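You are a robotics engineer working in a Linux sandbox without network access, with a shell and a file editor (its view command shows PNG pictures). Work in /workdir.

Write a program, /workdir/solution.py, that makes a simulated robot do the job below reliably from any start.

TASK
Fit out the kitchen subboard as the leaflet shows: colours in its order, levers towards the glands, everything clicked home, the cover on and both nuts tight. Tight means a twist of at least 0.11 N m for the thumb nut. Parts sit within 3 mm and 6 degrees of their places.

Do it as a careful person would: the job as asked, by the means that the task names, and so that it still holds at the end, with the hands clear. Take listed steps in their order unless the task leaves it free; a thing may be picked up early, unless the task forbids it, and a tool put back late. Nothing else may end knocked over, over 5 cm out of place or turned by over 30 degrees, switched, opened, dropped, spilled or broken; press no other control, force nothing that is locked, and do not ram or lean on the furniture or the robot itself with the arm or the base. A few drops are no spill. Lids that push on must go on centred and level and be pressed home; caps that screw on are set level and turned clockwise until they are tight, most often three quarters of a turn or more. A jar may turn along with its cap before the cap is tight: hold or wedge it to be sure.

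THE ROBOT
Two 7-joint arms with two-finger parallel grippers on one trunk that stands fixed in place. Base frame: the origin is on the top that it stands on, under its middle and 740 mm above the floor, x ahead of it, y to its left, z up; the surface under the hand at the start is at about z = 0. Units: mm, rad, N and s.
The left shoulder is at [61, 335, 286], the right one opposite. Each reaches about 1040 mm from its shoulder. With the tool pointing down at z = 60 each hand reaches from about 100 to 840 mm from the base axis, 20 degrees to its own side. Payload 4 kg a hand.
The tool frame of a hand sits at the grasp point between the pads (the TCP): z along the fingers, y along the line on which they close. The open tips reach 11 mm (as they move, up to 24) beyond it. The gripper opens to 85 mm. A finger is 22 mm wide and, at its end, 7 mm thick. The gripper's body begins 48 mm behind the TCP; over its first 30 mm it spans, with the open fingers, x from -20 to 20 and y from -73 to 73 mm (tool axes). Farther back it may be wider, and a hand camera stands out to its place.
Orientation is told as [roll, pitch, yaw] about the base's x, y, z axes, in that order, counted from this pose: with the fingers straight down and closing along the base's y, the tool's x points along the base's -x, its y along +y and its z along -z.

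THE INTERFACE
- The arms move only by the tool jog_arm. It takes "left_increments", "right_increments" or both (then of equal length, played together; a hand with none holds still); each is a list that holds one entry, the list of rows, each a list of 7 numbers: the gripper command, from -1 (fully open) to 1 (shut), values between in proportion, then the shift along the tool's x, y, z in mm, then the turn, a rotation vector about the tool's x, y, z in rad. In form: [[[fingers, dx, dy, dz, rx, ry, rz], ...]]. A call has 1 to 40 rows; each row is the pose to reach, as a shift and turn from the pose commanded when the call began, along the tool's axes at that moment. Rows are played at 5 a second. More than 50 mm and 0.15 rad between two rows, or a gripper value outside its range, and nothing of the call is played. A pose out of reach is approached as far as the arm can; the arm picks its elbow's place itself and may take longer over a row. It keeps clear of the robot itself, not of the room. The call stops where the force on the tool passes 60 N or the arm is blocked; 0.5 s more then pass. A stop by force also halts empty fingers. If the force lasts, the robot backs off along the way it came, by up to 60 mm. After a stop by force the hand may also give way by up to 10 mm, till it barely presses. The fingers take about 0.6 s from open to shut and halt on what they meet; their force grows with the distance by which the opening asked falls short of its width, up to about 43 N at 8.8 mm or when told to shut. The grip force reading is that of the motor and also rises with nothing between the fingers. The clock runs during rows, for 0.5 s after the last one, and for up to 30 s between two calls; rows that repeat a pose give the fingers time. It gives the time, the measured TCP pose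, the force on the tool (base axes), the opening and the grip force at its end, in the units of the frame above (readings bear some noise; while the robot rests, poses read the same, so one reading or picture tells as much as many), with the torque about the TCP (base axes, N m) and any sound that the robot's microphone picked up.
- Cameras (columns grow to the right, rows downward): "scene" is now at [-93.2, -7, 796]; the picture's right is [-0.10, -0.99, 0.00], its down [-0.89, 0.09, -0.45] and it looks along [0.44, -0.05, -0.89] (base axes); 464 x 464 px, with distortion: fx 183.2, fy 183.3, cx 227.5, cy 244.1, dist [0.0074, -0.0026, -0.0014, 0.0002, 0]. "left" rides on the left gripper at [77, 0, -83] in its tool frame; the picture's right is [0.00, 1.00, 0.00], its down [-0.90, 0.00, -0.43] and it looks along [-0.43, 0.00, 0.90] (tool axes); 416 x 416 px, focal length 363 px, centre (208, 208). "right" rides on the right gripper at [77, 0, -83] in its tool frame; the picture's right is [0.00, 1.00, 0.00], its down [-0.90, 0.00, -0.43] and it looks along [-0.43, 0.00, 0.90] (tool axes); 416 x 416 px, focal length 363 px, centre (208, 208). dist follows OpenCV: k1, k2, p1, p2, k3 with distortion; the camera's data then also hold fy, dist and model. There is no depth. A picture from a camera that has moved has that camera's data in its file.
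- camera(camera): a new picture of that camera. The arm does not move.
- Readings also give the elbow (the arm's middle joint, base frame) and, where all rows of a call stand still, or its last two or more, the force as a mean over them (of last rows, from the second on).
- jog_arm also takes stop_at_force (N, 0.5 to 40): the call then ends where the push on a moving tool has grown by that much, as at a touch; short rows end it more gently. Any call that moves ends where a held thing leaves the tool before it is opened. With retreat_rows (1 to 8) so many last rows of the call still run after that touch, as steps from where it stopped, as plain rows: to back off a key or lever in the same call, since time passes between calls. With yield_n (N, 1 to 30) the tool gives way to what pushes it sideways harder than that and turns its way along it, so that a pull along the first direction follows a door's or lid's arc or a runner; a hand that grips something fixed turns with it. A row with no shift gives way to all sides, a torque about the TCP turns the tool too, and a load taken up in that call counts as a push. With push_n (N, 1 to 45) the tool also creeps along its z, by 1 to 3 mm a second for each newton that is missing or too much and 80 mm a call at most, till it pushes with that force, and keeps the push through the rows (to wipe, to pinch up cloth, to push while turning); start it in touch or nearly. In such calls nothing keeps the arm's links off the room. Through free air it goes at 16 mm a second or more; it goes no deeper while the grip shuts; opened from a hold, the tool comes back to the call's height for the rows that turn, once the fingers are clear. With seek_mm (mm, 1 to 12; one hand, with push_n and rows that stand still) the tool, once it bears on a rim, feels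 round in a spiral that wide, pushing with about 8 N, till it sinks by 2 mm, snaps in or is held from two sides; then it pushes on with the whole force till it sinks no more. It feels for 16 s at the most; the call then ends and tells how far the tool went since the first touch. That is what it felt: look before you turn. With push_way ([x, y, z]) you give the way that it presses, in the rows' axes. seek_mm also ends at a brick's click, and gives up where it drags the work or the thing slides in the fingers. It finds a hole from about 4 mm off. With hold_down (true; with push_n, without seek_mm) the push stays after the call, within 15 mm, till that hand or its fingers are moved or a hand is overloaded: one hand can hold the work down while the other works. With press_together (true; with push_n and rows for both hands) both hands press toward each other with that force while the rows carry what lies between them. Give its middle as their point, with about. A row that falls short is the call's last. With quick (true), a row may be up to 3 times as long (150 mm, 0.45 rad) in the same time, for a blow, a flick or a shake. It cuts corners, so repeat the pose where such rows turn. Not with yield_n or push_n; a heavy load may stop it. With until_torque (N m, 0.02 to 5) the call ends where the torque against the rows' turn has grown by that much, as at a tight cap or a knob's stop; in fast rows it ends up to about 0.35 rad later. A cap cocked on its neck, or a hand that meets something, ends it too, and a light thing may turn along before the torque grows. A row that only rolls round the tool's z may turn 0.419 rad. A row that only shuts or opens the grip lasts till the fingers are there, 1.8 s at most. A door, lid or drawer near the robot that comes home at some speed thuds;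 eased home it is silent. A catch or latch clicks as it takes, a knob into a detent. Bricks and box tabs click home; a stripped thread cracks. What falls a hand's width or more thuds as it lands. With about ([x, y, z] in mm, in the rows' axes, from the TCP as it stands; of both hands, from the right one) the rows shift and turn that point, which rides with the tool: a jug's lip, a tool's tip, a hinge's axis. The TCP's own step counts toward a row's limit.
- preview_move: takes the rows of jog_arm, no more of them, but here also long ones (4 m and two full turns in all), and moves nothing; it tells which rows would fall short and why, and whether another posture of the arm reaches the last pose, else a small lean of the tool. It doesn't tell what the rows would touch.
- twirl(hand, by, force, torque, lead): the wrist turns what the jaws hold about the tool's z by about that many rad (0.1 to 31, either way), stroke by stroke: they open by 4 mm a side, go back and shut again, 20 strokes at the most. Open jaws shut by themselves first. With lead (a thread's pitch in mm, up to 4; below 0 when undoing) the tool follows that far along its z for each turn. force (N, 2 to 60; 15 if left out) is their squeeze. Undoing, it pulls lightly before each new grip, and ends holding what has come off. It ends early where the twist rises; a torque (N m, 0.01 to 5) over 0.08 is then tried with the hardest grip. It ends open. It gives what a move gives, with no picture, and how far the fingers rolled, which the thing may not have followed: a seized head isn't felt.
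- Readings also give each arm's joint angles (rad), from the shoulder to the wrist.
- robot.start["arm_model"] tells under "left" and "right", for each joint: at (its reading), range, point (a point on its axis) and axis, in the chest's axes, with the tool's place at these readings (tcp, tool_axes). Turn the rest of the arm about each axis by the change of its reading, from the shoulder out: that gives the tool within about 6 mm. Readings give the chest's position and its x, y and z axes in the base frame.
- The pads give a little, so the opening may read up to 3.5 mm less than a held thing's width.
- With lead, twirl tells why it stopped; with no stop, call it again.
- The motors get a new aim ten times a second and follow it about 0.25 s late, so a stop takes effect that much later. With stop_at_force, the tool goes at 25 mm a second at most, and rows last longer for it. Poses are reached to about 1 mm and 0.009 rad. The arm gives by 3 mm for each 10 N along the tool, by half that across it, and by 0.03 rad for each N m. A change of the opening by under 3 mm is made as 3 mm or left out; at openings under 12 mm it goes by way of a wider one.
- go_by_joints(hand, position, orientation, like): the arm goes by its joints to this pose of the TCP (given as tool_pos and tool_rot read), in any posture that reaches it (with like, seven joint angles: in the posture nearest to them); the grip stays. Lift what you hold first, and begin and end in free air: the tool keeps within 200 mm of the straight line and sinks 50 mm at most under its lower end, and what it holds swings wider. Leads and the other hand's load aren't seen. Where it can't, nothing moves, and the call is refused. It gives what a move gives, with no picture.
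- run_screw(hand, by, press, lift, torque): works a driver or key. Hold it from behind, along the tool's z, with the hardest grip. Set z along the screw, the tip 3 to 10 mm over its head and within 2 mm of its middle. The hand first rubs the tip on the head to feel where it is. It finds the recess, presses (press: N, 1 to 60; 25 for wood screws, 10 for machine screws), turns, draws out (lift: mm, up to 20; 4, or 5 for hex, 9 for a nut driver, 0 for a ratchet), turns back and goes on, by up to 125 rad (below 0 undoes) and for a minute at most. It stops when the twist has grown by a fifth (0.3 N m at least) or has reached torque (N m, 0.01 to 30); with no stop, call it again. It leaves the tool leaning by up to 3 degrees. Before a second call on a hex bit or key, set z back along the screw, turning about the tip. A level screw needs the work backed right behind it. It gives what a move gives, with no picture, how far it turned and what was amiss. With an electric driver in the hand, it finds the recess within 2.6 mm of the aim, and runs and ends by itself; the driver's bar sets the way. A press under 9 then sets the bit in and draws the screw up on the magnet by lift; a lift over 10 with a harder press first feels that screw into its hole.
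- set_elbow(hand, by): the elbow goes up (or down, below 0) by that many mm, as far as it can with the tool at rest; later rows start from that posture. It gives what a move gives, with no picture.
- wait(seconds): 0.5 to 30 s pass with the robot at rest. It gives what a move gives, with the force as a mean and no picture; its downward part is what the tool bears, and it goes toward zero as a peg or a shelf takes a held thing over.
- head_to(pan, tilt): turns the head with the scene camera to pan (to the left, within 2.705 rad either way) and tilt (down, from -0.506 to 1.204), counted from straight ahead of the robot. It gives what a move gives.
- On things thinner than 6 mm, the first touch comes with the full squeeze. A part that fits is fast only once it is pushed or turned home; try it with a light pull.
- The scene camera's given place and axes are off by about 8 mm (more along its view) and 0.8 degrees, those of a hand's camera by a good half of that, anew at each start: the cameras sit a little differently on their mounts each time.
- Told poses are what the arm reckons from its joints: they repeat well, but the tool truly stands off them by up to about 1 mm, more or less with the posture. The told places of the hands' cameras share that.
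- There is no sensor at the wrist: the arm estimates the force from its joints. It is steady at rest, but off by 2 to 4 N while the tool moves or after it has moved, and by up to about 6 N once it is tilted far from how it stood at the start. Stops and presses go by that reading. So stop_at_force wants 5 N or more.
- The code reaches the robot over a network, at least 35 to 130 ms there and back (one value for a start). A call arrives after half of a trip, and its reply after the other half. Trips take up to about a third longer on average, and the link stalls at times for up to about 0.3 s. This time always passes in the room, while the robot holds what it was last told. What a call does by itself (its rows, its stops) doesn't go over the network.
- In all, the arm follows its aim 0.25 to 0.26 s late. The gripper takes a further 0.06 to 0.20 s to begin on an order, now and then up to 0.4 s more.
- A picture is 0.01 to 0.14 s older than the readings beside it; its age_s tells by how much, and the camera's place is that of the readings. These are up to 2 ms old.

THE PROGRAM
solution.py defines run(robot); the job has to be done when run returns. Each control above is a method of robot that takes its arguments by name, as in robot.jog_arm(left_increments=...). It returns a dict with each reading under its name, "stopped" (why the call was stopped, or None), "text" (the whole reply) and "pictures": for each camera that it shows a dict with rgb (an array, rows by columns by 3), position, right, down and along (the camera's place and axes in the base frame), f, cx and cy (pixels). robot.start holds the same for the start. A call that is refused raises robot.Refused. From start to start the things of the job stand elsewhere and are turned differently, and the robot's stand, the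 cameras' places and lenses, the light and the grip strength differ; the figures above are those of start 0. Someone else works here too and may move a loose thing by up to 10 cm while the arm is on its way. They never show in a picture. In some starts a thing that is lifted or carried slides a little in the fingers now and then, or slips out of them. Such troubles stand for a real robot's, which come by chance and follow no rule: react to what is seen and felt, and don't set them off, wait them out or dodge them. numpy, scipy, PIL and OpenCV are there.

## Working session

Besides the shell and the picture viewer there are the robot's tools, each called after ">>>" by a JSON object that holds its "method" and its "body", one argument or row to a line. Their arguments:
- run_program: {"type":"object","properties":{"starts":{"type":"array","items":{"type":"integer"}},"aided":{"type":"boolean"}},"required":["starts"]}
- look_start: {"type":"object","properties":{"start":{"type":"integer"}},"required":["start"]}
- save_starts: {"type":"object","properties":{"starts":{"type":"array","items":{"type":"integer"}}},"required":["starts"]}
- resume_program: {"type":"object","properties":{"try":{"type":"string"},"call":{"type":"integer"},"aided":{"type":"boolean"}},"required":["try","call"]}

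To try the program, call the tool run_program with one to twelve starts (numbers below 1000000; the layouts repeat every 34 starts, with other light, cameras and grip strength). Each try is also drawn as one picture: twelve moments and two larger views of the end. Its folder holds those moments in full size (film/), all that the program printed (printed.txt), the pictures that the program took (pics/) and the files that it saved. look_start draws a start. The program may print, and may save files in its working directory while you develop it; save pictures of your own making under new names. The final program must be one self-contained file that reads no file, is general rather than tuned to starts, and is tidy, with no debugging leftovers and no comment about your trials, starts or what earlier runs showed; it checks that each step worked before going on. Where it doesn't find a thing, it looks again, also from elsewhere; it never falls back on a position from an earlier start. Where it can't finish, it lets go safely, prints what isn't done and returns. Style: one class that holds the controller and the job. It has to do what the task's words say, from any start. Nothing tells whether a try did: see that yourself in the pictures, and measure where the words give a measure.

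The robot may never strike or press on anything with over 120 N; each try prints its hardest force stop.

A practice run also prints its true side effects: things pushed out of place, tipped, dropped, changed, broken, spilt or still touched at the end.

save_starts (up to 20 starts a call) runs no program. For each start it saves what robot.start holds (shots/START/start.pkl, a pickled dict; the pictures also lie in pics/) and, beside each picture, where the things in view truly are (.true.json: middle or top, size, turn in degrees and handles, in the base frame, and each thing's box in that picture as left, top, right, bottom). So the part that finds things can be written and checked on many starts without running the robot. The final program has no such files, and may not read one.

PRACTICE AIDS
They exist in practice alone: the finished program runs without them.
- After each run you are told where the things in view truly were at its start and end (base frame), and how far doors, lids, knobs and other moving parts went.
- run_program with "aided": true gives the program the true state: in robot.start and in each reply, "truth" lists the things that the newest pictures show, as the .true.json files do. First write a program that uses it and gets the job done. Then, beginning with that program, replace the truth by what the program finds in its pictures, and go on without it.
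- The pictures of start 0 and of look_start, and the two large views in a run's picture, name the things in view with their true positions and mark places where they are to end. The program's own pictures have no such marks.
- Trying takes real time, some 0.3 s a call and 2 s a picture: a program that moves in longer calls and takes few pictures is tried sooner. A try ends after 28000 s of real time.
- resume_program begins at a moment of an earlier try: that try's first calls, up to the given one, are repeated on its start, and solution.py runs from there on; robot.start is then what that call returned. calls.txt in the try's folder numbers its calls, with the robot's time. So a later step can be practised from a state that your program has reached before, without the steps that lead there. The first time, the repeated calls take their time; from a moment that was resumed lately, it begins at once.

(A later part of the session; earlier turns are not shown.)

```bash
cd /workdir; cat dev/src/40_parts.py dev/src/42_strays.py
```

```text
GREY_FROM_TABLE = (-0.19, 0.28, 0)
# By paint: hue in degrees, saturation and lightness, then the spreads along, across and in lightness.
PALETTE = {TABLE: (-56, 0.34, -0.2, 0.05, 0.035, 0.5), WHITE: (-56, 0.02, 0.6, 0.06, 0.04, 0.3),
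           GREY: (-56, 0.0, -0.1, 0.06, 0.04, 0.3), DARK: (-56, 0.03, -0.85, 0.08, 0.05, 0.35),
           BRASS: (-75, 0.65, -0.2, 0.15, 0.06, 0.45), RED: (-2, 0.85, -0.3, 0.25, 0.1, 0.5),
           GREEN: (-144, 0.7, -0.2, 0.2, 0.1, 0.5), BLUE: (124, 0.6, -0.1, 0.15, 0.1, 0.5),
           YELLOW: (-84, 0.85, 0.2, 0.3, 0.07, 0.45), ORANGE: (-56, 0.75, 0.1, 0.2, 0.07, 0.45)}
ALIKE = {WHITE: {WHITE: 1, GREY: 0.7}, GREY: {GREY: 1, WHITE: 0.6, DARK: 0.7}, DARK: {DARK: 1, GREY: 0.7},
         BRASS: {BRASS: 1, YELLOW: 1, ORANGE: 0.5}, YELLOW: {YELLOW: 1, BRASS: 1, ORANGE: 0.7},
         STEEL: {WHITE: 1, GREY: 1, BRASS: 0.7, YELLOW: 0.7, DARK: 0.4}}


def restored(view):
    """A dazzled camera's picture with the overexposed table given back its colour, as far as the blue tells."""
    if not view.lens.dazzled:
        return np.float32(view.rgb)
    seen, ratios = view.rgb + np.float32(8), np.exp(np.float32([view.lens.table_tone[0], 0, view.lens.table_tone[1]]))
    table = (seen / ratios).max(2, keepdims=True) * ratios
    fits = (view.clipped | (seen > 0.85 * table)).all(2) & ~view.clipped[..., 2]
    return np.where(view.clipped & fits[..., None], table, seen) - 8


def raw_tones(rgb):
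    """How much redder and bluer than green each pixel is, and how light."""
    logs = np.log(cv2.GaussianBlur(np.float32(rgb), (0, 0), 0.6) + 8)
    return np.dstack([logs[..., 0] - logs[..., 1], logs[..., 2] - logs[..., 1], logs.mean(2)])


def table_pixels(view, enclosure, world=None):
    """The places where a view has the table in sight."""
    points = moved(enclosure, grid(np.arange(*TABLE_X, 6), np.arange(*TABLE_Y, 6), [0]))
    return projected(view, points[in_sight(view, points, world)])


def table_looks(views, enclosure, world):
    """The raw tone of the table in some views of one camera, and the share of it that is overexposed."""
    places = [(view, table_pixels(view, enclosure, world)) for view in views]
    tones = np.vstack([looked_up(raw_tones(view.rgb), pixels) for view, pixels in places])
    clipped = np.concatenate([looked_up(view.clipped, pixels).any(1) for view, pixels in places])
    return np.median(tones if clipped.all() else tones[~clipped], 0), clipped.mean()


def tones_of(view, enclosure):
    """How much redder, bluer and lighter than grey each pixel is; the table is the reference."""
    image = raw_tones(restored(view))
    samples = looked_up(image, table_pixels(view, enclosure))
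    reference = np.float32([*view.lens.table_tone[:2], np.median(image[..., 2]) - 0.2])
    for reach in (0.15, 0.1, 0.06):
        near = np.linalg.norm(samples[:, :2] - reference[:2], axis=1) < reach
        if near.sum() > 60:
            reference = np.median(samples[near], 0)
    return image - reference - np.float32(GREY_FROM_TABLE)


def paint_chances(tones):
    """For each paint, how well each pixel agrees with it."""
    red, blue, light = np.moveaxis(tones, 2, 0)
    odds = {}
    for paint, (hue, saturation, lightness, *spreads) in PALETTE.items():
        cosine, sine = math.cos(math.radians(hue)), math.sin(math.radians(hue))
        offsets = (cosine * red + sine * blue - saturation, cosine * blue - sine * red, light - lightness)
        squared = sum((offset / spread) ** 2 for offset, spread in zip(offsets, spreads))
        odds[paint] = (4 if paint == TABLE else 1) / math.prod(spreads) / (1 + squared / 6) ** 5
    total = sum(odds.values())
    return {paint: sum(share * odds[other] for other, share in ALIKE.get(paint, {paint: 1}).items()) / total
            for paint in (*odds, STEEL)}


def prepare(view, enclosure):
    """Adds the maps that matching needs to a view; what it doesn't show counts as undecided."""
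    hidden = view.robot < view.camera[2, 3] - 80
    hidden[[0, -1]] = hidden[:, [0, -1]] = True
    view.tones = tones_of(view, enclosure)
    chances = paint_chances(view.tones)
    chances[WHITE][view.washed_out] = 1
    view.chances = {paint: np.where(hidden, 0.5, chance) for paint, chance in chances.items()}
    view.hidden, view.colours = hidden, restored(view) @ OPPONENTS.T


def resting(model, up):
    """The pose of a model that lies on the table, over the origin, with one of its axes up."""
    axis = np.cross(up, Z) + 1e-9 * Y
    frame = turned(axis / np.linalg.norm(axis), math.acos(up[2])) @ pose(-model.middle)
    return pose(-moved(frame, model.outline)[:, 2].min() * Z) @ frame


def template_of(model, up):
    """What shows of a resting model from above, set out round a key spot of one paint."""
    frame, step = resting(model, up), model.spacing / 2
    steps = np.arange(-model.radius - 2, model.radius + 2, step)
    above = grid(steps, steps, [200])
    distance, paints, _ = cast(placed(frame, model.body), above, -Z)
    tops, paints = above - distance[:, None] * Z, paints.reshape(len(steps), -1)
    depth = sum(step * cv2.distanceTransform(np.uint8(paints == paint), cv2.DIST_L2, 5)
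                for paint in np.unique(paints) if paint not in (TABLE, OTHER)).ravel()
    paints = paints.ravel()
    tinted = depth * (paints == TINT)
    rim = 0 < tinted.max() < 2.4
    key = np.argmax(depth + (0 if rim else 2 * tinted))
    deep = (depth > 2.4) | rim & (tinted == tinted.max())
    patches = {paint: np.random.default_rng(0).permutation(tops[deep & (paints == paint)])[:40]
               for paint in np.unique(paints[deep])}
    sky = Record(camera=pose(3000 * Z) @ TOOL_DOWN, focal=np.full(2, 3000.0), centre=np.full(2, 500.0),
                 size=np.full(2, 1000), robot=NO_ROBOT, washed_out=np.zeros((1, 1), bool))
    edges = shown_edges(sky, model, frame)
    some = slice(None, None, len(edges.points) // 70 + 1)
    shift = pose(tops[key] * (-1, -1, 0))
    half_turn = model.folds > 1 and abs(up[2]) == 1
    sides = model.high - model.low
    usual = model is NUT or up[2] == 1 or up[2] == 0 and abs(up) @ sides == min(sides)
    return Record(model=model, frame=shift @ frame, paint=paints[key], height=tops[key, 2], radius=depth[key], rim=rim,
                  patches={paint: moved(shift, points) for paint, points in patches.items()},
                  edges=moved(shift @ frame, edges.points[some]), edge_count=len(edges.points),
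                  usual=1.0 if usual else 0.95 if up[2] and TINT not in model.body.paints else 0.8,
                  ways=np.c_[edges.normals[some, ::-1], np.zeros(len(edges.normals[some]))],
                  yaws=np.arange(0, math.tau / (model.folds if half_turn else 1), min(0.2, 5 / model.radius)))


TEMPLATES = [template_of(model, up) for model in KINDS for up in model.ups]


def chances_of(view, template, paint):
    """How well each pixel agrees with a paint of a template. A narrow rim may look dark in the shade."""
    if paint != TINT:
        return view.chances[paint]
    return np.max([view.chances[tint] for tint in template.model.tints] + [0.7 * template.rim * view.chances[DARK]], 0)


def proposals(view, responses, template, allowed, world):
    """Scores and poses at which a template's paints and edges match a view.

    allowed tells which of some points may belong to the thing.
    """
    model = template.model
    scale = view.focal[0] / max(view.camera[2, 3] - template.height, 100)
    size, stride = max(2, round(template.radius * scale)), max(2, round(1.3 * model.spacing * scale))
    keyed = cv2.blur(chances_of(view, template, template.paint), (size, size))[::stride, ::stride] > 0.55
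    rays = rays_through(view, np.argwhere(keyed)[:, ::-1] * stride)
    rays = rays[rays[:, 2] < -0.6]
    seeds = view.camera[:3, 3] + rays * (template.height - view.camera[2, 3]) / rays[:, 2:]
    seeds = seeds[allowed(seeds)]
    seeds = seeds[in_sight(view, seeds, world) & (gaps(world, seeds, 3) > 2)]
    places = np.c_[np.repeat(seeds[:, :2], len(template.yaws), 0), np.tile(template.yaws, len(seeds))]
    scores = np.ones(len(places))
    for paint, points in template.patches.items():
        pixels = laid_out(view, points[:12], places)
        scores *= (0.1 + looked_up(chances_of(view, template, paint), pixels).mean(1)) ** (1 / len(template.patches))
    keep = np.argsort(-scores + 0.02 * np.sin(np.arange(len(scores))))[:4000]
    keep = keep[scores[keep] > 0.55]
    places, scores = places[keep], scores[keep]
    pixels = laid_out(view, template.edges, places)
    along = laid_out(view, template.edges + template.ways, places) - pixels
    shown = looked_up(responses, pixels, edge_bin(along[..., ::-1] * (-1, 1)))
    scores *= shown.mean(1)
    found = []
    while len(found) < 12 and scores.max(initial=0) > 0.5:
        best = scores.argmax()
        found.append((scores[best], on_table(places[best]) @ template.frame))
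        scores[np.linalg.norm(places[:, :2] - places[best, :2], axis=1) < 0.4 * model.radius] = 0
    return found


def tint_of(model, redness, blueness):
    """The one of a model's tints that comes nearest to a colour."""
    if DARK in model.tints:
        return RED if redness + 0.6 * blueness > 0.25 else DARK
    hue = math.atan2(blueness, redness)
    return min(model.tints, key=lambda tint: abs(wrapped(math.radians(PALETTE[tint][0]) - hue)))


def likeness(views, template, frame, world):
    """How well a pose agrees with the pictures, from 0 to 1, and the tint that they show.

    Its edges and paints count, that there is nothing unexplained just outside its outline, and
    that no picture shows the bare table in its place.
    """
    model, carried = template.model, frame @ inverse(template.frame)
    everything = joined([placed(frame, model.body), world])
    total, weights, missing, tones = 0.0, 0.0, 0.0, []
    for view in views:
        tops = {paint: moved(carried, points) for paint, points in template.patches.items()}
        tops = {paint: projected(view, points[in_sight(view, points, everything)]) for paint, points in tops.items()}
        tops = {paint: pixels for paint, pixels in tops.items() if len(pixels) > len(template.patches[paint]) / 4}
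        if not tops:
            continue
        edges = matched_edges(view, model, frame, 2, world)
        weight = len(edges.points) / template.edge_count * 300 / math.dist(view.camera[:3, 3], frame[:3, 3])
        agreement = 1.0
        for paint, pixels in tops.items():
            behind = cast(world, view.camera[:3, 3], rays_through(view, pixels))[1]
            anyway = (behind == paint) | (behind == WHITE) & (paint == GREY)
            chances = looked_up(chances_of(view, template, paint), pixels) * np.where(anyway, 0.4, 1)
            agreement *= (0.1 + 0.9 * chances.mean()) ** (1 / len(tops))
        ring = (edges.pixels + 3 * edges.outward[:, None] * edges.normals)[edges.outward != 0]
        ring = ring[cast(everything, view.camera[:3, 3], rays_through(view, ring), 1.0)[0] > 1e5]
        around = np.maximum(looked_up(view.chances[TABLE], ring), looked_up(view.washed_out, ring))
        bare = (around.sum() + 2) / (len(ring) + 2.5)
        total += weight * support(edges) * agreement * (0.3 + 0.7 * bare)
        weights += weight
        missing = max(missing, looked_up(view.chances[TABLE], np.vstack(list(tops.values()))).mean())
        if TINT in tops:
            clear = np.max([looked_up(view.chances[tint], tops[TINT]) for tint in model.tints], 0) > 0.4
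            if view.lens.dazzled and model is BREAKER:  # overexposed orange looks yellow
                clear &= ~looked_up(view.clipped[..., 0], tops[TINT])
            tones.extend(looked_up(view.tones, tops[TINT][clear]))
    tint = tint_of(model, *np.median(tones, 0)[:2]) if len(tones) > 2 else None
    return total / (weights + 0.15) * min(1, 1.15 - missing), tint


def sighting(views, template, frame, world):
    """A thing fitted to the views that show it best."""
    marks = moved(frame @ inverse(template.frame), np.vstack([points[:8] for points in template.patches.values()]))
    rays = [view.camera[:3, 3] - marks.mean(0) for view in views]
    merits = [in_sight(view, marks, world).mean() * ray[2] / (ray @ ray) for view, ray in zip(views, rays)]
    views = [views[k] for k in np.argsort(merits)[::-1][:5] if merits[k] > 0.25 * max(merits)]
    score, tint = 0.0, None
    if views:
        frame = fitted(views[:3], template.model, frame, world=world)
        surface, core = (gaps(world, moved(frame, points), 1).min()
                         for points in (template.model.outline, template.model.body.centres))
        if surface > -1.5 and core > -0.5:
            score, tint = likeness(views, template, frame, world)
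    return Record(shape=template.model, template=template, pose=frame, tint=tint,
                  score=score * template.usual, fresh=True, inspected=False, stray=False)


def as_lying(part, frame):
    """A part that was set down in a resting pose, as a thing on the map."""
    ways = [(frame @ turn, template) for turn in part.shape.symmetries for template in TEMPLATES
            if template.model is part.shape]
    frame, template = max(ways, key=lambda way: way[0][2, :3] @ way[1].frame[2, :3])
    return Record(shape=part.shape, tint=part.tint, pose=frame, template=template, score=1.0, inspected=True,
                  stray=False)


def right_way_up(views, thing, world):
    """A thing as it was sighted; a standing gland or nut upside down if the faint edges of its underside show."""
    faintness = {GLAND.name: 1.35, NUT.name: 1.2}.get(thing.shape.name)
    if not faintness or abs(thing.pose[2, 2]) < 0.9:
        return thing
    twin = as_lying(thing, thing.pose @ pose(2 * thing.shape.middle, math.pi * X))
    twin = sighting(views, twin.template, twin.pose, world)
    inverted, upright = (twin, thing) if thing.pose[2, 2] > 0 else (thing, twin)
    return inverted if faintness * inverted.score > upright.score else upright


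def sits_right(views, part, world):
    """Whether pictures show a part in its pose, the right way round and in its colour."""
    model, template, scores = part.shape, template_of(part.shape, Z), []
    for turn in (0, math.pi):
        start = part.pose @ turned(Z, turn)
        frame = fitted(views, model, start, (2.5, 1.5, 1, 0.6), SEATED, world)
        (score, tint), (distance, angle) = likeness(views, template, frame, world), apart(frame, start)
        scores.append(score * (distance < 3.5 and angle < 0.1 and tint in (None, part.tint)))
    return scores[0] > 0.25 and (model.folds > 1 or scores[0] > scores[1])


def middle_of(thing):
    return moved(thing.pose, thing.shape.middle)


def overlap(first, second):
    """Whether one of two things on the table would lie in, on or under the other."""
    if math.dist(middle_of(first), middle_of(second)) > first.shape.radius + second.shape.radius:
        return False
    return any(heights(placed(one.pose, one.shape.body),
                       moved(two.pose, np.vstack([two.shape.outline, two.shape.body.centres])), -1.0).any()
               for one, two in ((first, second), (second, first)))


def is_gone(view, thing, world):
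    """Whether a view shows the bare table where a thing should be."""
    tops = moved(thing.pose @ inverse(thing.template.frame), np.vstack(list(thing.template.patches.values())))
    shown = tops[in_sight(view, tops, world)]
    return len(shown) > len(tops) / 2 and looked_up(view.chances[TABLE], projected(view, shown)).mean() > 0.65


def alike(first, second, distance):
    """Whether two guesses are much the same."""
    return (first.template is second.template and math.dist(first.pose[:3, 3], second.pose[:3, 3]) < distance
            and min(apart(first.pose @ turn, second.pose)[1] for turn in first.shape.symmetries) < 0.2)


def sightings(views, world, allowed, expected, least=0.33):
    """The things that the last of some views shows besides a known body, and mere glimpses of others.

    Of two that would overlap, an expected one and a larger one have the better claim.
    """
    view = views[-1]
    responses = edge_responses(view, round(max(2, 2 * view.focal[0] / view.camera[2, 3])))
    responses[view.hidden] = 0.5
    guesses = [Record(shape=thing.shape, template=thing.template, pose=thing.pose, promise=0.9, trust=1.2)
               for thing in expected]
    guesses += [Record(shape=template.model, template=template, pose=frame, promise=score * template.usual, trust=1.0)
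                for template in TEMPLATES for score, frame in proposals(view, responses, template, allowed, world)]
    tried, candidates = [], []
    for guess in sorted(guesses, key=lambda item: -item.promise - 9 * item.trust):
        sure = [item for item in candidates if item.score > 0.4]
        if len(tried) < 150 and not any(alike(guess, other, 4) for other in tried) and (guess.trust > 1 or not any(
                alike(guess, item, 4) or item.promise > guess.promise + 0.2 and overlap(item, guess) for item in sure)):
            tried.append(guess)
            candidates.append(Record(**vars(guess) | vars(sighting(views, guess.template, guess.pose, world))))
    accepted = []
    while candidates := [item for item in candidates if item.score > least / 2]:
        candidates.sort(key=lambda item: (item.score * item.trust > least,
                                          item.score * item.trust * item.shape.radius ** 0.15))
        best, stale = candidates[-1], [item for item in candidates if not item.fresh]
        if not best.fresh or best.score * best.trust <= least and stale:
            vars(stale[-1]).update(vars(sighting(views, stale[-1].template, stale[-1].pose, world)))
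        elif best.score * best.trust <= least:
            break
        else:
            accepted.append(right_way_up(views, best, world))
            world = joined([world, placed(best.pose, best.shape.body)])
            candidates = [item for item in candidates[:-1] if not overlap(item, best)]
            for item in candidates:
                item.fresh &= math.dist(item.pose[:3, 3], best.pose[:3, 3]) > best.shape.radius + 110
    return accepted, candidates


# ------------------------------------------------------------------------- parts that lie askew

CELL, CELLS, LAYERS = 3, 134, 44


def from_above(view, corner, paints, world):
    """A view laid flat on the table, a pixel to the mm.

    For each pixel: its sharp edge as a vector of twice the angle, how well it agrees with a plain face
    of one of some paints, and how high its ray meets a known body.
    """
    steps = np.arange(-200, CELL * CELLS + 200)
    points = corner + grid(steps, steps, [0]).reshape(len(steps), len(steps), 3)
    pixels = np.float32(projected(view, points))
    depth = looked_up(np.minimum(view.robot, depth_map(view, world, -1)), pixels)
    known = view.camera[2, 3] * (1 - depth / np.linalg.norm(points - view.camera[:3, 3], axis=2))
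    image = cv2.GaussianBlur(cv2.remap(view.colours, pixels, None, cv2.INTER_CUBIC), (0, 0), 0.6)
    dx, dy = (cv2.Sobel(image, cv2.CV_32F, k, 1 - k, scale=1 / 8) / (image[..., :1] + 30) for k in (0, 1))
    edges = ((dx + 1j * dy) ** 2).sum(2)
    strength = np.sqrt(abs(edges))
    sharp = np.clip((strength - cv2.morphologyEx(strength, cv2.MORPH_OPEN, np.ones((4, 4)))) / 0.035 - 0.15, 0, 1)
    edges *= sharp / (abs(edges) + 1e-9)
    plain = looked_up(np.max([view.chances[paint] for paint in paints], 0), pixels) * (1 - cv2.blur(sharp, (3, 3)))
    return np.float32(np.dstack([edges.real, edges.imag, plain, np.where(within(view, pixels, 2), known, 1000)]))


def volumes_of(views, corner, paints, world):
    """For each cell of a box on the table, how well the views agree on an edge of each direction, then on
    a plain face of one of some paints, and last whether the cell is free; from 0 to 6."""
    flats, layers = [from_above(view, corner, paints, world) for view in views], []
    turns = np.exp(-1j * math.tau * np.arange(EDGE_BINS) / EDGE_BINS)
    for level in np.arange(0, CELL * LAYERS, CELL / 2):
        total, count = 0, 0.3
        for view, flat in zip(views, flats):
            scale = view.camera[2, 3] / max(view.camera[2, 3] - level, 1)
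            shift = (1 - scale) * (view.camera[1::-1, 3] - corner[1::-1]) + 200
            layer = cv2.warpAffine(flat, np.c_[scale * np.eye(2), shift], (CELL * CELLS,) * 2,
                                   flags=cv2.WARP_INVERSE_MAP | cv2.INTER_LINEAR, borderValue=(0, 0, 0, 1000))
            seen = layer[..., 3:] < level + 4
            total, count = total + layer[..., :3] * seen, count + seen
        mean = np.float32(total / np.maximum(count, 2.5))
        channels = [mean[..., :2] @ np.float32([turn.real, -turn.imag]) / 0.45 - 0.6 for turn in turns]
        layers.append([cv2.dilate(channel, np.ones((5, 5)))[::CELL, ::CELL] for channel in channels]
                      + [1.5 * mean[::CELL, ::CELL, 2] ** 2])
    volumes = maximum_filter1d(np.array(layers), 5, 0)[::2].transpose(1, 2, 3, 0)
    cells = corner + CELL * grid(np.arange(CELLS), np.arange(CELLS), np.arange(LAYERS))
    room = np.concatenate([gaps(world, some, 5) for some in np.array_split(cells, 40)])
    volumes = np.vstack([volumes.reshape(len(volumes), -1) * np.where(room > 3.5, 1, 0.3 * (room > -2)), room > -2])
    return np.uint8(6 * np.clip(volumes, 0, 1) + 0.5)


def leaning_ups(model):
    """The directions in a model that may point up when it lies askew."""
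    if model is NUT:
        return [np.array([math.sin(angle), 0, math.cos(angle)]) for angle in np.linspace(0, math.pi, 13)]
    if model is COVER:
        return [turned(axis, 0.7)[2, :3] for axis in grid(*[np.linspace(-1, 1, 21)] * 2, [0])
                if np.linalg.norm(axis) <= 1 and tuple(axis[:2]) >= (0, 0)]
    slopes = np.tan(np.arange(-4, 5) * min(math.pi / 16, 11 / model.radius))
    faces = [(0, 1), (0, -1), (1, 1), (2, 1)] + [(1, -1), (2, -1)] * (model.folds == 1)
    return [side * np.roll(up, turn) / np.linalg.norm(up) for turn, side in faces for up in grid(slopes, slopes, [1])
            if turn or model.folds == 1 or tuple(up[:2]) >= (0, 0)]


def stray_guesses(views, middle, model, tint, world):
    """Scores and poses of any tilt and height at which a model matches some views near a place, best first."""
    corner = (middle - CELL * CELLS / 2) * (1, 1, 0)
    paints = {WHITE} if model.radius > 50 else {tint if paint == TINT else paint for paint in model.body.paints}
    volumes = volumes_of(views, corner, paints - {OTHER, STEEL}, world)
    strides, guesses = np.array([CELLS * LAYERS, LAYERS, 1]), []
    margin = math.ceil(2 * model.radius / CELL + 1) * strides.sum()
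    volumes, size = np.pad(volumes, ((0, 0), (margin, margin))), volumes.shape[1]
    for up in leaning_ups(model):
        template = template_of(model, up)
        some = np.linspace(0, len(template.edges) - 1, 28).astype(int)
        faces = np.resize(max(template.patches.values(), key=len, default=template.edges), (8, 3))
        outline = moved(template.frame, 0.9 * (model.outline - model.middle) + model.middle)
        feet = outline[(outline @ grid((-1, 1), (-1, 1), [-2]).T).argmax(0)]
        points = np.vstack([template.edges[some], faces, feet])
        levels = np.tile(np.arange(LAYERS) * CELL < CELL * LAYERS - points[:, 2].max(), CELLS ** 2)
        for yaw in template.yaws:
            turn = turned(Z, yaw)
            bins = edge_bin(moved(turn, template.ways[some])[:, 1::-1] * (-1, 1))
            starts = margin + np.int64(np.round(moved(turn, points) / CELL)) @ strides
            scores = np.zeros(size, np.uint8)
            for channel, start in zip([*bins, *[-2] * 8, *[-1] * 4], starts):
                scores += volumes[channel, start:start + size]
            scores *= levels
            best = scores.argmax()
            place = corner + CELL * np.array(np.unravel_index(best, (CELLS, CELLS, LAYERS)))
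            guesses.append((scores[best] / 240, pose(place) @ turn @ template.frame))
    return sorted(guesses, key=lambda guess: -guess[0])


def is_refuted(views, thing, world):
    """Whether several views have a thing's place in sight and don't show it lying so."""
    points = moved(thing.pose, thing.shape.outline)
    views = [view for view in views if in_sight(view, points, world).mean() > 0.6]
    return len(views) > 2 and likeness(views, thing.template, thing.pose, world)[0] < 0.15


def strays_in(views, middle, part, world):
    """The poses of any tilt and height in which a part may lie near a place, the likeliest first."""
    model, tried, things = part.shape, [], []

    def distinct(frame, other):
        return (math.dist(moved(frame, model.middle), moved(other, model.middle)) > 12
                or min(apart(frame @ turn, other)[1] for turn in model.symmetries) > 0.35)

    for promise, frame in stray_guesses(views, middle, model, part.tint, world)[:1500]:
        if len(tried) < 60 and all(distinct(frame, other) for other in tried):
            tried.append(frame)
            frame = fitted(views, model, frame, (5, 3.5, 2.5, 1.5, 1), TUMBLED, world)
            gap = gaps(world, moved(frame, np.vstack([model.edges[0], model.body.centres])), 12).min()
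            template = template_of(model, frame[2, :3])
            score, tint = likeness(views, template, frame, world)
            score *= promise * (1 if tint in (None, part.tint) else 0.6)
            score *= math.exp(-(max(abs(gap) - 1.2 - model.radius / 60, 0) / 3) ** 2)
            score *= np.mean(gaps(world, moved(frame, model.body.centres), 1) > -1)
            things.append(Record(shape=model, tint=part.tint, template=template, pose=frame, score=score,
                                 inspected=score > 0.25, stray=True))
    return sorted(things, key=lambda thing: -thing.score)
```

```bash
cd /workdir; sed -n 1,480p dev/src/50_job.py
```

```text
# ------------------------------------------------------------------------------------------- job

MOST_VIEWS = 20
NUT_TORQUE = 0.3
# A camera that overexposes more than this share of the table is dazzled, and the other one is preferred.
MOST_GLARE = 0.45
# What ends an attempt: a check that fails, or a reckoning that has nothing to go on.
TROUBLES = (RuntimeError, ValueError, IndexError)


def require(condition, trouble):
    """Ends the attempt at hand unless something holds."""
    if not condition:
        raise RuntimeError(trouble)


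def name_of(thing):
    return COLOUR_NAMES[thing.tint] + thing.shape.name


def bodies_of(things):
    return [placed(thing.pose, thing.shape.body) for thing in things]


def is_sure(thing):
    return thing.inspected or thing.score > 0.42


class Fitter:
    """The controller and the job."""

    def __init__(self, robot):
        self.robot = robot
        self.reading = dict(robot.start)
        chest = pose(self.reading["chest position"])
        chest[:3, :3] = np.transpose(self.reading["chest axes"])
        self.arms = [Record(hand=hand, chain=chain_of(self.reading["arm_model"][hand], chest), aim=self.tool(hand),
                            mount=None, opening=WIDEST_OPENING, held=None, exit=[], parked=False, setbacks=[])
                     for hand in SHOULDERS]
        self.enclosure = self.leaflet = self.cells = self.unseen = self.outlooks = None
        self.steps = leaflet_steps()
        self.seated, self.loose, self.glimpses, self.last_seen, self.last_slip = [], [], [], [], []
        self.empty_places, self.spots_tried, self.click_heights = [], [], []
        self.catches, self.random = 0, np.random.default_rng(0)

    # ---- readings and short moves

    def call(self, control, **arguments):
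        try:
            reply = getattr(self.robot, control)(**arguments)
        except self.robot.Refused as refusal:
            raise RuntimeError(f"the robot refused {control}") from refusal
        self.reading.update(reply)
        sounds = reply.get("heard") or ""
        self.catches += sounds.count("snap") - sounds.count("pop")
        return reply

    def tool(self, hand):
        """The measured pose of a hand."""
        tool = pose(self.reading[hand + "_tool_pos"])
        tool[:3, :3] = Rotation.from_euler("xyz", self.reading[hand + "_tool_rot"]).as_matrix()
        return tool @ TOOL_DOWN

    def width(self, arm):
        """The measured opening of a hand."""
        return min(self.reading[arm.hand + "_gripper_width"], WIDEST_OPENING)

    def check_load(self, arm):
        """Ends the attempt if what a hand held has slipped out or toppled in the fingers."""
        if not (held := arm.held):
            return
        if self.reading["stopped"] if held.rough else self.width(arm) < held.width - 5:
            self.call("wait", seconds=1)  # the fingers may still be shutting
        if self.width(arm) < 4:
            self.last_slip = [self.tool(arm.hand)[:3, 3]]
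            self.last_seen += self.last_slip
            arm.held = None
            raise RuntimeError(f"the {name_of(held)} slipped out")
        if not held.rough and self.width(arm) < held.width - 5:
            held.rough = True
            raise RuntimeError(f"the {name_of(held)} has toppled in the fingers")

    def follow(self, arm, poses, rest=1, **options):
        """Moves a hand straight through poses. Returns whether it got to the last one without a stop."""
        rows = [row for leg in zip([arm.aim] + poses, poses) for row in between(*leg, 30)] + poses[-1:] * rest
        steps = [inverse(arm.aim) @ row for row in rows[:40]]
        grip = 1 - 2 * arm.opening / WIDEST_OPENING
        increments = [[grip, *step[:3, 3].tolist(), *turn_of(step).tolist()] for step in steps]
        stopped = self.call("jog_arm", **{arm.hand + "_increments": [increments]}, **options)["stopped"]
        arm.aim, arm.parked = self.tool(arm.hand), False
        distance, angle = apart(poses[-1], arm.aim)
        if not stopped and distance < 1.8 and angle < 0.016:
            error = inverse(poses[-1]) @ arm.aim
            arm.aim = poses[-1] @ pose(0.3 * error[:3, 3], 0.3 * turn_of(error))
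        self.check_load(arm)
        return not stopped and distance < 4 and angle < 0.04

    def set_opening(self, arm, opening):
        if opening != arm.opening:
            arm.opening = min(opening, WIDEST_OPENING)
            self.follow(arm, [arm.aim])

    def creep(self, arm, poses):
        """Moves a hand through poses near other things, and ends the attempt where it is held up."""
        arrived = self.follow(arm, poses, stop_at_force=10)
        if not arrived and math.dist(arm.aim[:3, 3], poses[-1][:3, 3]) > 3:
            arm.setbacks.append(poses[-1])
            raise RuntimeError("the hand was held up on its way")

    def withdraw(self, arm):
        """Takes a hand back up from among the things on the table."""
        higher = [tool for tool in arm.exit if tool[2, 3] > arm.aim[2, 3] + 1]
        if higher:
            self.follow(arm, higher)
        arm.exit = []

    def settle(self, arm, frame):
        """Brings what a hand holds to a pose as exactly as the arm can."""
        goal, corners = frame @ inverse(arm.held.pose), arm.held.shape.outline
        for _ in range(2):
            arm.aim = self.tool(arm.hand)
            errors = moved(arm.aim @ arm.held.pose, corners) - moved(frame, corners)
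            if abs(errors[:, :2]).max() < 0.6:
                return
            self.follow(arm, [goal], stop_at_force=10)

    def new_clicks(self):
        """How many more catches were heard to shut than the seated parts have."""
        return self.catches - sum(part.step.force == CLICK_FORCE for part in self.seated)

    def press(self, arm, step, seat):
        """Presses a load down, harder and harder as long as it stands in line. Returns whether it went home."""
        highest = step.early + (np.median(self.click_heights) if self.click_heights else 1)
        for force in [*range(15, step.force, 10), step.force]:
            self.follow(arm, [arm.aim], rest=8, push_n=force, push_way=(-arm.aim[2, :3]).tolist())
            in_line = self.height_over(arm, seat) < highest
            if self.new_clicks() > 0 or not in_line:
                break
            if force == CLICK_FORCE:
                self.follow(arm, [pose(-depth * Z) @ arm.aim for depth in (1, 2, 3)], rest=4)
        for _ in range(4):
            left = self.reading[arm.hand + "_wrist_force"][2]
            if left > 6:
                self.follow(arm, [pose(0.27 * left * Z) @ arm.aim])
        if self.new_clicks() > 0:
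            self.click_heights.append(self.height_over(arm, seat))
        return self.new_clicks() > 0 if step.force == CLICK_FORCE else in_line

    # ---- the room

    def body(self, things):
        """The robot's trunk, the enclosure with what is in it, the leaflet and some loose things."""
        return joined([TRUNK] + bodies_of([self.enclosure, self.leaflet] + self.seated + things))

    def others(self, thing):
        return [other for other in self.loose if other is not thing]

    def scene(self, loose, slack=0.0, rough=False):
        """All that a hand must keep clear of, grown by margins, with points along its edges.

        For a rough move the margins are smaller, and the load may brush all but the robot.
        """
        slack += 0.5 * rough
        things = [(thing, 1.2 - slack) for thing in [self.enclosure] + self.seated]
        things += [(self.leaflet, (1.5 if rough else 8) - slack)] + [(thing, 3 - slack) for thing in loose]
        bodies = [grown(placed(thing.pose, thing.shape.body), margin) for thing, margin in things]
        bodies += [grown(TRUNK, 7 - slack), grown(TABLE_TOP, 1 - slack), grown(placed(self.enclosure.pose, WALLS), 20)]
        return Record(body=joined(bodies), bare=TRUNK if rough else self.body(loose), rail=self.enclosure.pose[:3, 0],
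                      around={arm.hand: self.around(arm) for arm in self.arms},
                      points=np.vstack([moved(thing.pose, thing.shape.outline) for thing, _ in things]),
                      margins=np.concatenate([np.full(len(thing.shape.outline), margin) for thing, margin in things]))

    def arm_now(self, arm, whole=True):
        """An arm as it stands, with its whole hand or only the fingers."""
        hand = hand_model(round(self.width(arm)))
        return arm_body(arm.hand, self.reading[arm.hand + "_elbow"], self.tool(arm.hand),
                        hand.body if whole else hand.fingers)

    def around(self, arm):
        """What stands in an arm's way high over the table: the tall things, and the other arm where it waits."""
        other = next(other for other in self.arms if other is not arm)
        home = self.home(other)
        elbow = postures(other.hand, home[None])[2][-1, 0]
        return Record(tall=self.tall_things(), rival=arm_body(other.hand, elbow, home, hand_model(85).body))

    def home(self, arm):
        """Where a hand waits: folded away to its own side, as far as the walls allow."""
        goals = [drawn_in(arm.hand, MIRROR[arm.hand] * angle, radius=280 if angle > 0.8 else 210)
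                 for angle in np.radians(np.arange(-25, 96, 10))]
        walls = placed(self.enclosure.pose, WALLS)
        room = [gaps(walls, moved(goal, hand_model(85).sparse)).min() > 20 for goal in goals[1:]]
        return goals[(room + [False]).index(False)]

    def tall_things(self):
        things = [self.leaflet] + [thing for thing in self.loose if thing.stray]
        return joined([TRUNK, placed(self.enclosure.pose, WALLS)] + bodies_of(things))

    def on_free_table(self, points):
        """Which points lie over the table, beside the enclosure and the leaflet."""
        x, y, _ = moved(inverse(self.enclosure.pose), points).T
        across, back, _ = moved(inverse(self.leaflet.pose), points).T
        inside = (TABLE_X[0] < x) & (x < TABLE_X[1]) & (TABLE_Y[0] < y) & (y < TABLE_Y[1] - 10)
        return inside & ((abs(x) > 140) | (abs(y) > 90)) & ((abs(across) > 210) | (back < 0) | (back > 193))

    # ---- long moves

    def leeway(self, arm, angles, world):
        """How much room an arm and its load have to spare at some joint angles."""
        shoulder, elbow, wrist, tool = limbs(arm.chain, angles)
        points = hand_model(round(arm.held.width if arm.held else arm.opening)).sparse
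        if arm.held:
            points = np.vstack([points, moved(arm.held.pose, arm.held.shape.outline)])
        points = moved(tool, points)
        upper_arm, forearm = np.linspace(shoulder, elbow, 10), np.linspace(elbow, wrist, 8)
        to_own_arm = np.linalg.norm(points[::4, None] - upper_arm[:7], axis=2).min()
        to_links = gaps(world, np.vstack([upper_arm[5:], forearm]), 90).min()
        return min(points[:, 2].min() - TRAVEL_HEIGHT, gaps(world, points).min() - 15, to_links - 58, to_own_arm - 75)

    def waypoints(self, arm, goal, start, end, extra):
        """Postures that may help an arm from one to another: raised, drawn in, and some taken at random."""
        tools = [pose(lift * Z) @ tool for tool in (arm.aim, goal) for lift in (50, 120, 220)]
        for share, lift in itertools.product((1 / 3, 1 / 2, 2 / 3), (5, 30)):
            tool = limbs(arm.chain, start + share * (end - start))[3]
            tools.append(pose((arm.aim + share * (goal - arm.aim) - tool)[2, 3] * Z + lift * Z) @ tool)
        ends = [bearing_of(arm.hand, tool) for tool in (arm.aim, goal)]
        for bearing, yaw in ends + [np.mean(ends, 0)]:
            tools += [drawn_in(arm.hand, bearing, yaw + turn, *place) for turn in (-1.5, 0, 1.5, 3)
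                      for place in ((190, 300), (290, 340), (330, 170), (480, 200), (430, 380))]
        for share in self.random.uniform(-0.4, 1.4, extra).clip(0, 1):
            change = self.random.normal((0, -0.25, 0, 0, 0, 0, 0), (0.25, 0.25, 0, 0.3, 0.3, 0.3, 0.3))
            tools.append(limbs(arm.chain, start + share * (end - start) + change)[3])
        angles, ease, _ = postures(arm.hand, np.array(tools))
        return angles[ease > 0]

    def route(self, arm, goal, extra=0):
        """Joint angles that lead an arm to a pose, with nothing in the way from each to the next."""
        world = joined([self.tall_things()] + [self.arm_now(other) for other in self.arms if other is not arm])
        start, end = np.array(self.reading[arm.hand + "_joint angles"]), postures(arm.hand, goal[None])[0][0]
        least = min(self.leeway(arm, start, world), self.leeway(arm, end, world), 0) - 3
        nodes = np.array([start, end] + [row for row in self.waypoints(arm, goal, start, end, extra)
                                         if self.leeway(arm, row, world) > least])
        changes = abs(nodes[:, None] - nodes)
        levels = np.array([limbs(arm.chain, row)[3][2, 3] for row in nodes]) * bool(arm.held)
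        costs = changes.max(2) + 0.15 * changes.sum(2) + 0.3 + abs(levels[:, None] - levels) / 150

        @lru_cache(None)
        def is_clear(first, second):
            rows = np.linspace(nodes[first], nodes[second], math.ceil(changes[first, second].max() / 0.06) + 1)
            return all(self.leeway(arm, row, world) > least for row in rows)

        while (onward := dijkstra(costs, indices=1, return_predecessors=True)[1])[0] >= 0:
            path = [0]
            while path[-1] != 1:
                path.append(onward[path[-1]])
            blocked = next((leg for leg in zip(path, path[1:]) if not is_clear(*leg)), None)
            if not blocked:
                return nodes[path]
            costs[blocked] = costs[blocked[::-1]] = np.inf
        if not extra:
            return self.route(arm, goal, 120)
        arm.setbacks.append(goal)
        raise RuntimeError("no clear way for the arm was found")

    def reach(self, arm, angles, tool=None, splits=3):
        """Moves an arm to some joint angles; in halves if the robot won't go there in one sweep."""
        tool = limbs(arm.chain, angles)[3] if tool is None else tool
        orientation = Rotation.from_matrix((tool @ TOOL_DOWN)[:3, :3]).as_euler("xyz")
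        try:
            self.call("go_by_joints", hand=arm.hand, position=tool[:3, 3].tolist(),
                      orientation=orientation.tolist(), like=angles.tolist())
        except RuntimeError:
            half_way = (angles + self.reading[arm.hand + "_joint angles"]) / 2
            return splits and self.reach(arm, half_way, None, splits - 1) and self.reach(arm, angles, tool, splits - 1)
        arm.aim, arm.parked = self.tool(arm.hand), False
        self.check_load(arm)
        distance, angle = apart(tool, arm.aim)
        return distance < 5 and angle < 0.05

    def swing(self, arm, goal):
        """Takes a hand through free air to a pose, by its joints."""
        route, stations = self.route(arm, goal), []
        for first, second in zip(route, route[1:]):
            count = max(1, math.ceil(max(abs(second - first)[:2].max(), abs(second - first)[4] / 1.5) / 1.2))
            stations += list(np.linspace(first, second, count + 1)[1:])
        if not (all(self.reach(arm, angles) for angles in stations[:-1]) and self.reach(arm, stations[-1], goal)):
            arm.setbacks.append(goal)
            raise RuntimeError("the arm didn't get where it should")

    def travel(self, arm, goal):
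        """Takes a hand to a pose, with the other arm out of the way."""
        for other in self.arms:
            if other is not arm:
                self.park(other)
        self.swing(arm, goal)

    def park(self, arm):
        if not arm.parked:
            self.swing(arm, self.home(arm))
            arm.parked = True

    def seconds_to(self, arm, angles):
        """About how long an arm takes to get to each of some postures."""
        changes = abs(angles - self.reading[arm.hand + "_joint angles"]).max(1)
        return 6 + changes / 0.35 + 15 * arm.parked

    # ---- looking

    def picture(self, arm):
        """A view from a hand's camera."""
        view = view_of(self.call("camera", camera=arm.hand)["pictures"][arm.hand])
        view.tool = self.tool(arm.hand)
        if arm.mount is None:
            arm.mount = inverse(view.tool) @ view.camera
            arm.lens = Record(focal=view.focal, centre=view.centre, size=view.size)
        view.camera, view.lens = view.tool @ arm.mount, arm.lens
        view.colours = np.float32(view.rgb) @ OPPONENTS.T
        arms = [self.arm_now(other, whole=other is not arm) for other in self.arms]
        view.robot = depth_map(view, joined([TRUNK] + arms), 3)
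        return view

    def viewpoints(self, arm, points, distances, slants, turns):
        """Tool poses from which a hand's camera has one of some points in the middle of its picture."""
        tools, around = [], self.around(arm)
        for point, distance, slant, turn in itertools.product(points, distances, slants, range(turns)):
            tool = turned(Z, turn * math.tau / turns) @ turned(Y, 0.4445 - slant) @ TOOL_DOWN
            camera = tool @ NOMINAL_MOUNT
            tools.append(pose(point - distance * camera[:3, 2] - camera[:3, 3]) @ tool)
        tools = np.array(tools)
        tools = tools[(postures(arm.hand, tools)[1] > 10) & roomy(arm.hand, tools, around)]
        hands = ((tool, moved(tool, hand_model(85).sparse)) for tool in tools)
        return [tool for tool, hand in hands if hand[:, 2].min() > HOVER_HEIGHT and gaps(around.tall, hand).min() > 25]

    def look_from(self, arm, tool):
        """A view from a tool pose; None if the arm can't get there."""
        try:
            self.set_opening(arm, WIDEST_OPENING)
            self.travel(arm, tool)
        except RuntimeError:
            return None
        return self.picture(arm)

    def find_enclosure(self):
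        """Finds the enclosure and the leaflet with the head camera."""
        view = view_of(self.call("camera", camera="scene")["pictures"]["scene"])
        found = spot_enclosure(view)
        choices = [(*spot_leaflet(view, way), way) for way in (found, found @ turned(Z, math.pi))]
        _, leaflet, enclosure = max(choices, key=lambda choice: choice[0])
        self.enclosure, self.leaflet = Record(shape=ENCLOSURE, pose=enclosure), Record(shape=LEAFLET, pose=leaflet)

    def calibrate(self, arm):
        """Finds a hand camera's true mount, its colour cast and the enclosure's pose from views that differ much."""
        middle = moved(self.enclosure.pose, 20 * Z)
        tools = np.array(self.viewpoints(arm, [middle], (270, 370), (-0.25, 0, 0.25, 0.45, 0.7), 16))
        cameras = tools @ NOMINAL_MOUNT
        tools = tools[cast(self.tall_things(), cameras[:, :3, 3], cameras[:, :3, 2], 25)[0] > 380]
        traits = np.c_[tools[:, :3, 0], 1.6 * tools[:, :3, 2], tools[:, 2, 3] / 200]
        chosen, views = [tools[:, 2, 2].argmin()], []
        for count in (7, 11, 16):
            while len(chosen) < count:
                chosen.append(np.linalg.norm(traits[:, None] - traits[chosen], axis=2).min(1).argmax())
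            left = list(tools[chosen[len(views):]])
            while left:
                nearest = self.seconds_to(arm, postures(arm.hand, np.array(left))[0]).argmin()
                views.append(self.look_from(arm, left.pop(nearest)))
            usable = [view for view in views if view]
            first = calibrated(usable, arm.mount, self.enclosure.pose)
            if second := first and calibrated(usable, *first):
                arm.mount, enclosure = second
                arm.lens.table_tone, glare = table_looks(usable, enclosure, self.body([]))
                arm.lens.dazzled = glare > MOST_GLARE
                if arm is self.arms[0] or not arm.lens.dazzled:
                    self.enclosure.pose = enclosure
                return usable
        raise RuntimeError(f"the {arm.hand} camera didn't find the enclosure")

    def first_views(self):
        """Finds the enclosure with the head camera, turned elsewhere if need be, and then with the hands' cameras."""
        for arm in self.arms:
            goal = drawn_in(arm.hand, *bearing_of(arm.hand, arm.aim), height=380)
            self.follow(arm, [pose((380 - arm.aim[2, 3]) * Z) @ arm.aim, goal])
        for pan in (0.3, -0.3, 0):
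            try:
                self.find_enclosure()
                return [view for arm in self.arms for view in self.calibrate(arm)]
            except TROUBLES as trouble:
                self.note(trouble)
            for arm in self.arms:
                self.park(arm)
            self.call("head_to", pan=pan, tilt=1.05)
        raise RuntimeError("the enclosure wasn't found")

    def survey(self):
        """Finds the enclosure, the leaflet and the parts."""
        views = self.first_views()
        views = [view for view in views if not view.lens.dazzled] or views
        near = [view for view in views if in_sight(view, moved(self.leaflet.pose, LEAFLET.outline)).mean() > 0.12]
        if near:
            shifts, turns = np.arange(-24, 25, 2), np.radians(np.arange(-4, 4.1, 0.5))
            frame = best_nearby(near, LEAFLET, self.leaflet.pose, shifts, turns)
            self.leaflet.pose = fitted(near, LEAFLET, frame, (6, 4, 2))
        cells = moved(self.enclosure.pose, grid(np.arange(-660, 661, 40), np.arange(-380, 441, 40), [15]))
        self.cells = cells[self.on_free_table(cells)]
        self.unseen = np.ones(len(self.cells))
        self.outlooks = [self.outlooks_of(arm) for arm in self.arms]
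        for count in range(len(views)):
            self.take_stock(views[:count + 1])
        self.explore(40, views, [])

    def covered(self, view, world):
        """Which cells of the table a view shows well."""
        rays = view.camera[:3, 3] - self.cells
        steep = rays[:, 2] > 0.72 * np.linalg.norm(rays, axis=1)
        seen = steep & within(view, projected(view, self.cells), 25)
        seen[seen] = in_sight(view, self.cells[seen], world)
        return seen

    def outlooks_of(self, arm):
        """Poses from which a hand may look over the table, and the cells that each shows."""
        points = moved(self.enclosure.pose, grid(np.linspace(-560, 560, 9), np.linspace(-300, 340, 6), [0]))
        tools = np.array(self.viewpoints(arm, points, (330, 440), (0.05, 0.3, 0.55), 6))
        angles, world, cells = postures(arm.hand, tools)[0], grown(self.tall_things(), 6), []
        for tool, row in zip(tools, angles):
            shoulder, elbow, wrist, _ = limbs(arm.chain, row)
            own = [beam(shoulder, elbow, 60), beam(elbow, wrist, 55), placed(tool, hand_model(85).fingers)]
            view = Record(camera=tool @ arm.mount, robot=NO_ROBOT, **vars(arm.lens))
            cells.append(self.covered(view, joined([world] + own)))
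        return Record(arm=arm, tools=tools, angles=angles, cells=np.array(cells, np.float32))

    def take_stock(self, views, doubted=None):
        """Brings the map of loose things, and of what has been looked at, up to date with the last of some views.

        A thing that isn't found again stays, unless the bare table shows in its place or it lies where a
        doubted one did.
        """
        view, fixed = views[-1], self.body([])
        prepare(view, self.enclosure.pose)
        expected, kept = [], []
        for thing in self.loose:
            weak = not thing.stray and (doubted is not None and overlap(thing, doubted) or is_gone(view, thing, fixed))
            if weak or not thing.stray and in_sight(view, moved(thing.pose, thing.shape.outline), fixed).mean() > 0.7:
                expected.append((thing, weak))
            else:
                kept.append(thing)
        found, glimpses = sightings(views, self.body(kept), self.on_free_table, [thing for thing, _ in expected])
        for thing, weak in expected:
            again = [other for other in found if overlap(other, thing)]
            for other in again:
                if other.shape is thing.shape:
                    other.tint, other.inspected = other.tint or thing.tint, thing.inspected
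                    other.score = max(other.score, thing.score)
            if not again and weak:
                self.last_seen.append(middle_of(thing))
            elif not again:
                kept.append(thing)
        self.loose = kept + found
        self.glimpses += [thing for thing in glimpses if thing.score > 0.2]
        self.unseen[self.covered(view, fixed)] *= 0.25

    def candidates(self, step):
        """The loose things that may serve for a step, the surest first."""
        things = [thing for thing in self.loose if thing.shape is step.shape and thing.tint == step.tint]
        return sorted(things, key=lambda thing: -thing.score)

    def missing(self):
        """The steps for which no part is known."""
        names = [name_of(step) for step in self.steps]
        known = [name_of(thing) for thing in self.loose if is_sure(thing)]
        return [step for k, step in enumerate(self.steps) if known.count(names[k]) < names[:k + 1].count(names[k])]

    def forget(self, thing):
        """Takes a thing off the map, so that it is looked for anew."""
        self.loose = self.others(thing)
        self.last_seen.append(middle_of(thing))

    def leads(self, glimpses):
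        """The things on the map, or among some glimpses, that may be missing parts; the likeliest first."""
        things = self.loose + [thing for thing in glimpses if not any(overlap(thing, other) for other in self.loose)]
        things = [thing for step in self.missing() for thing in things
                  if thing.shape is step.shape and not thing.inspected
                  and (thing.tint is None if step.tint != thing.tint else not is_sure(thing))]
```

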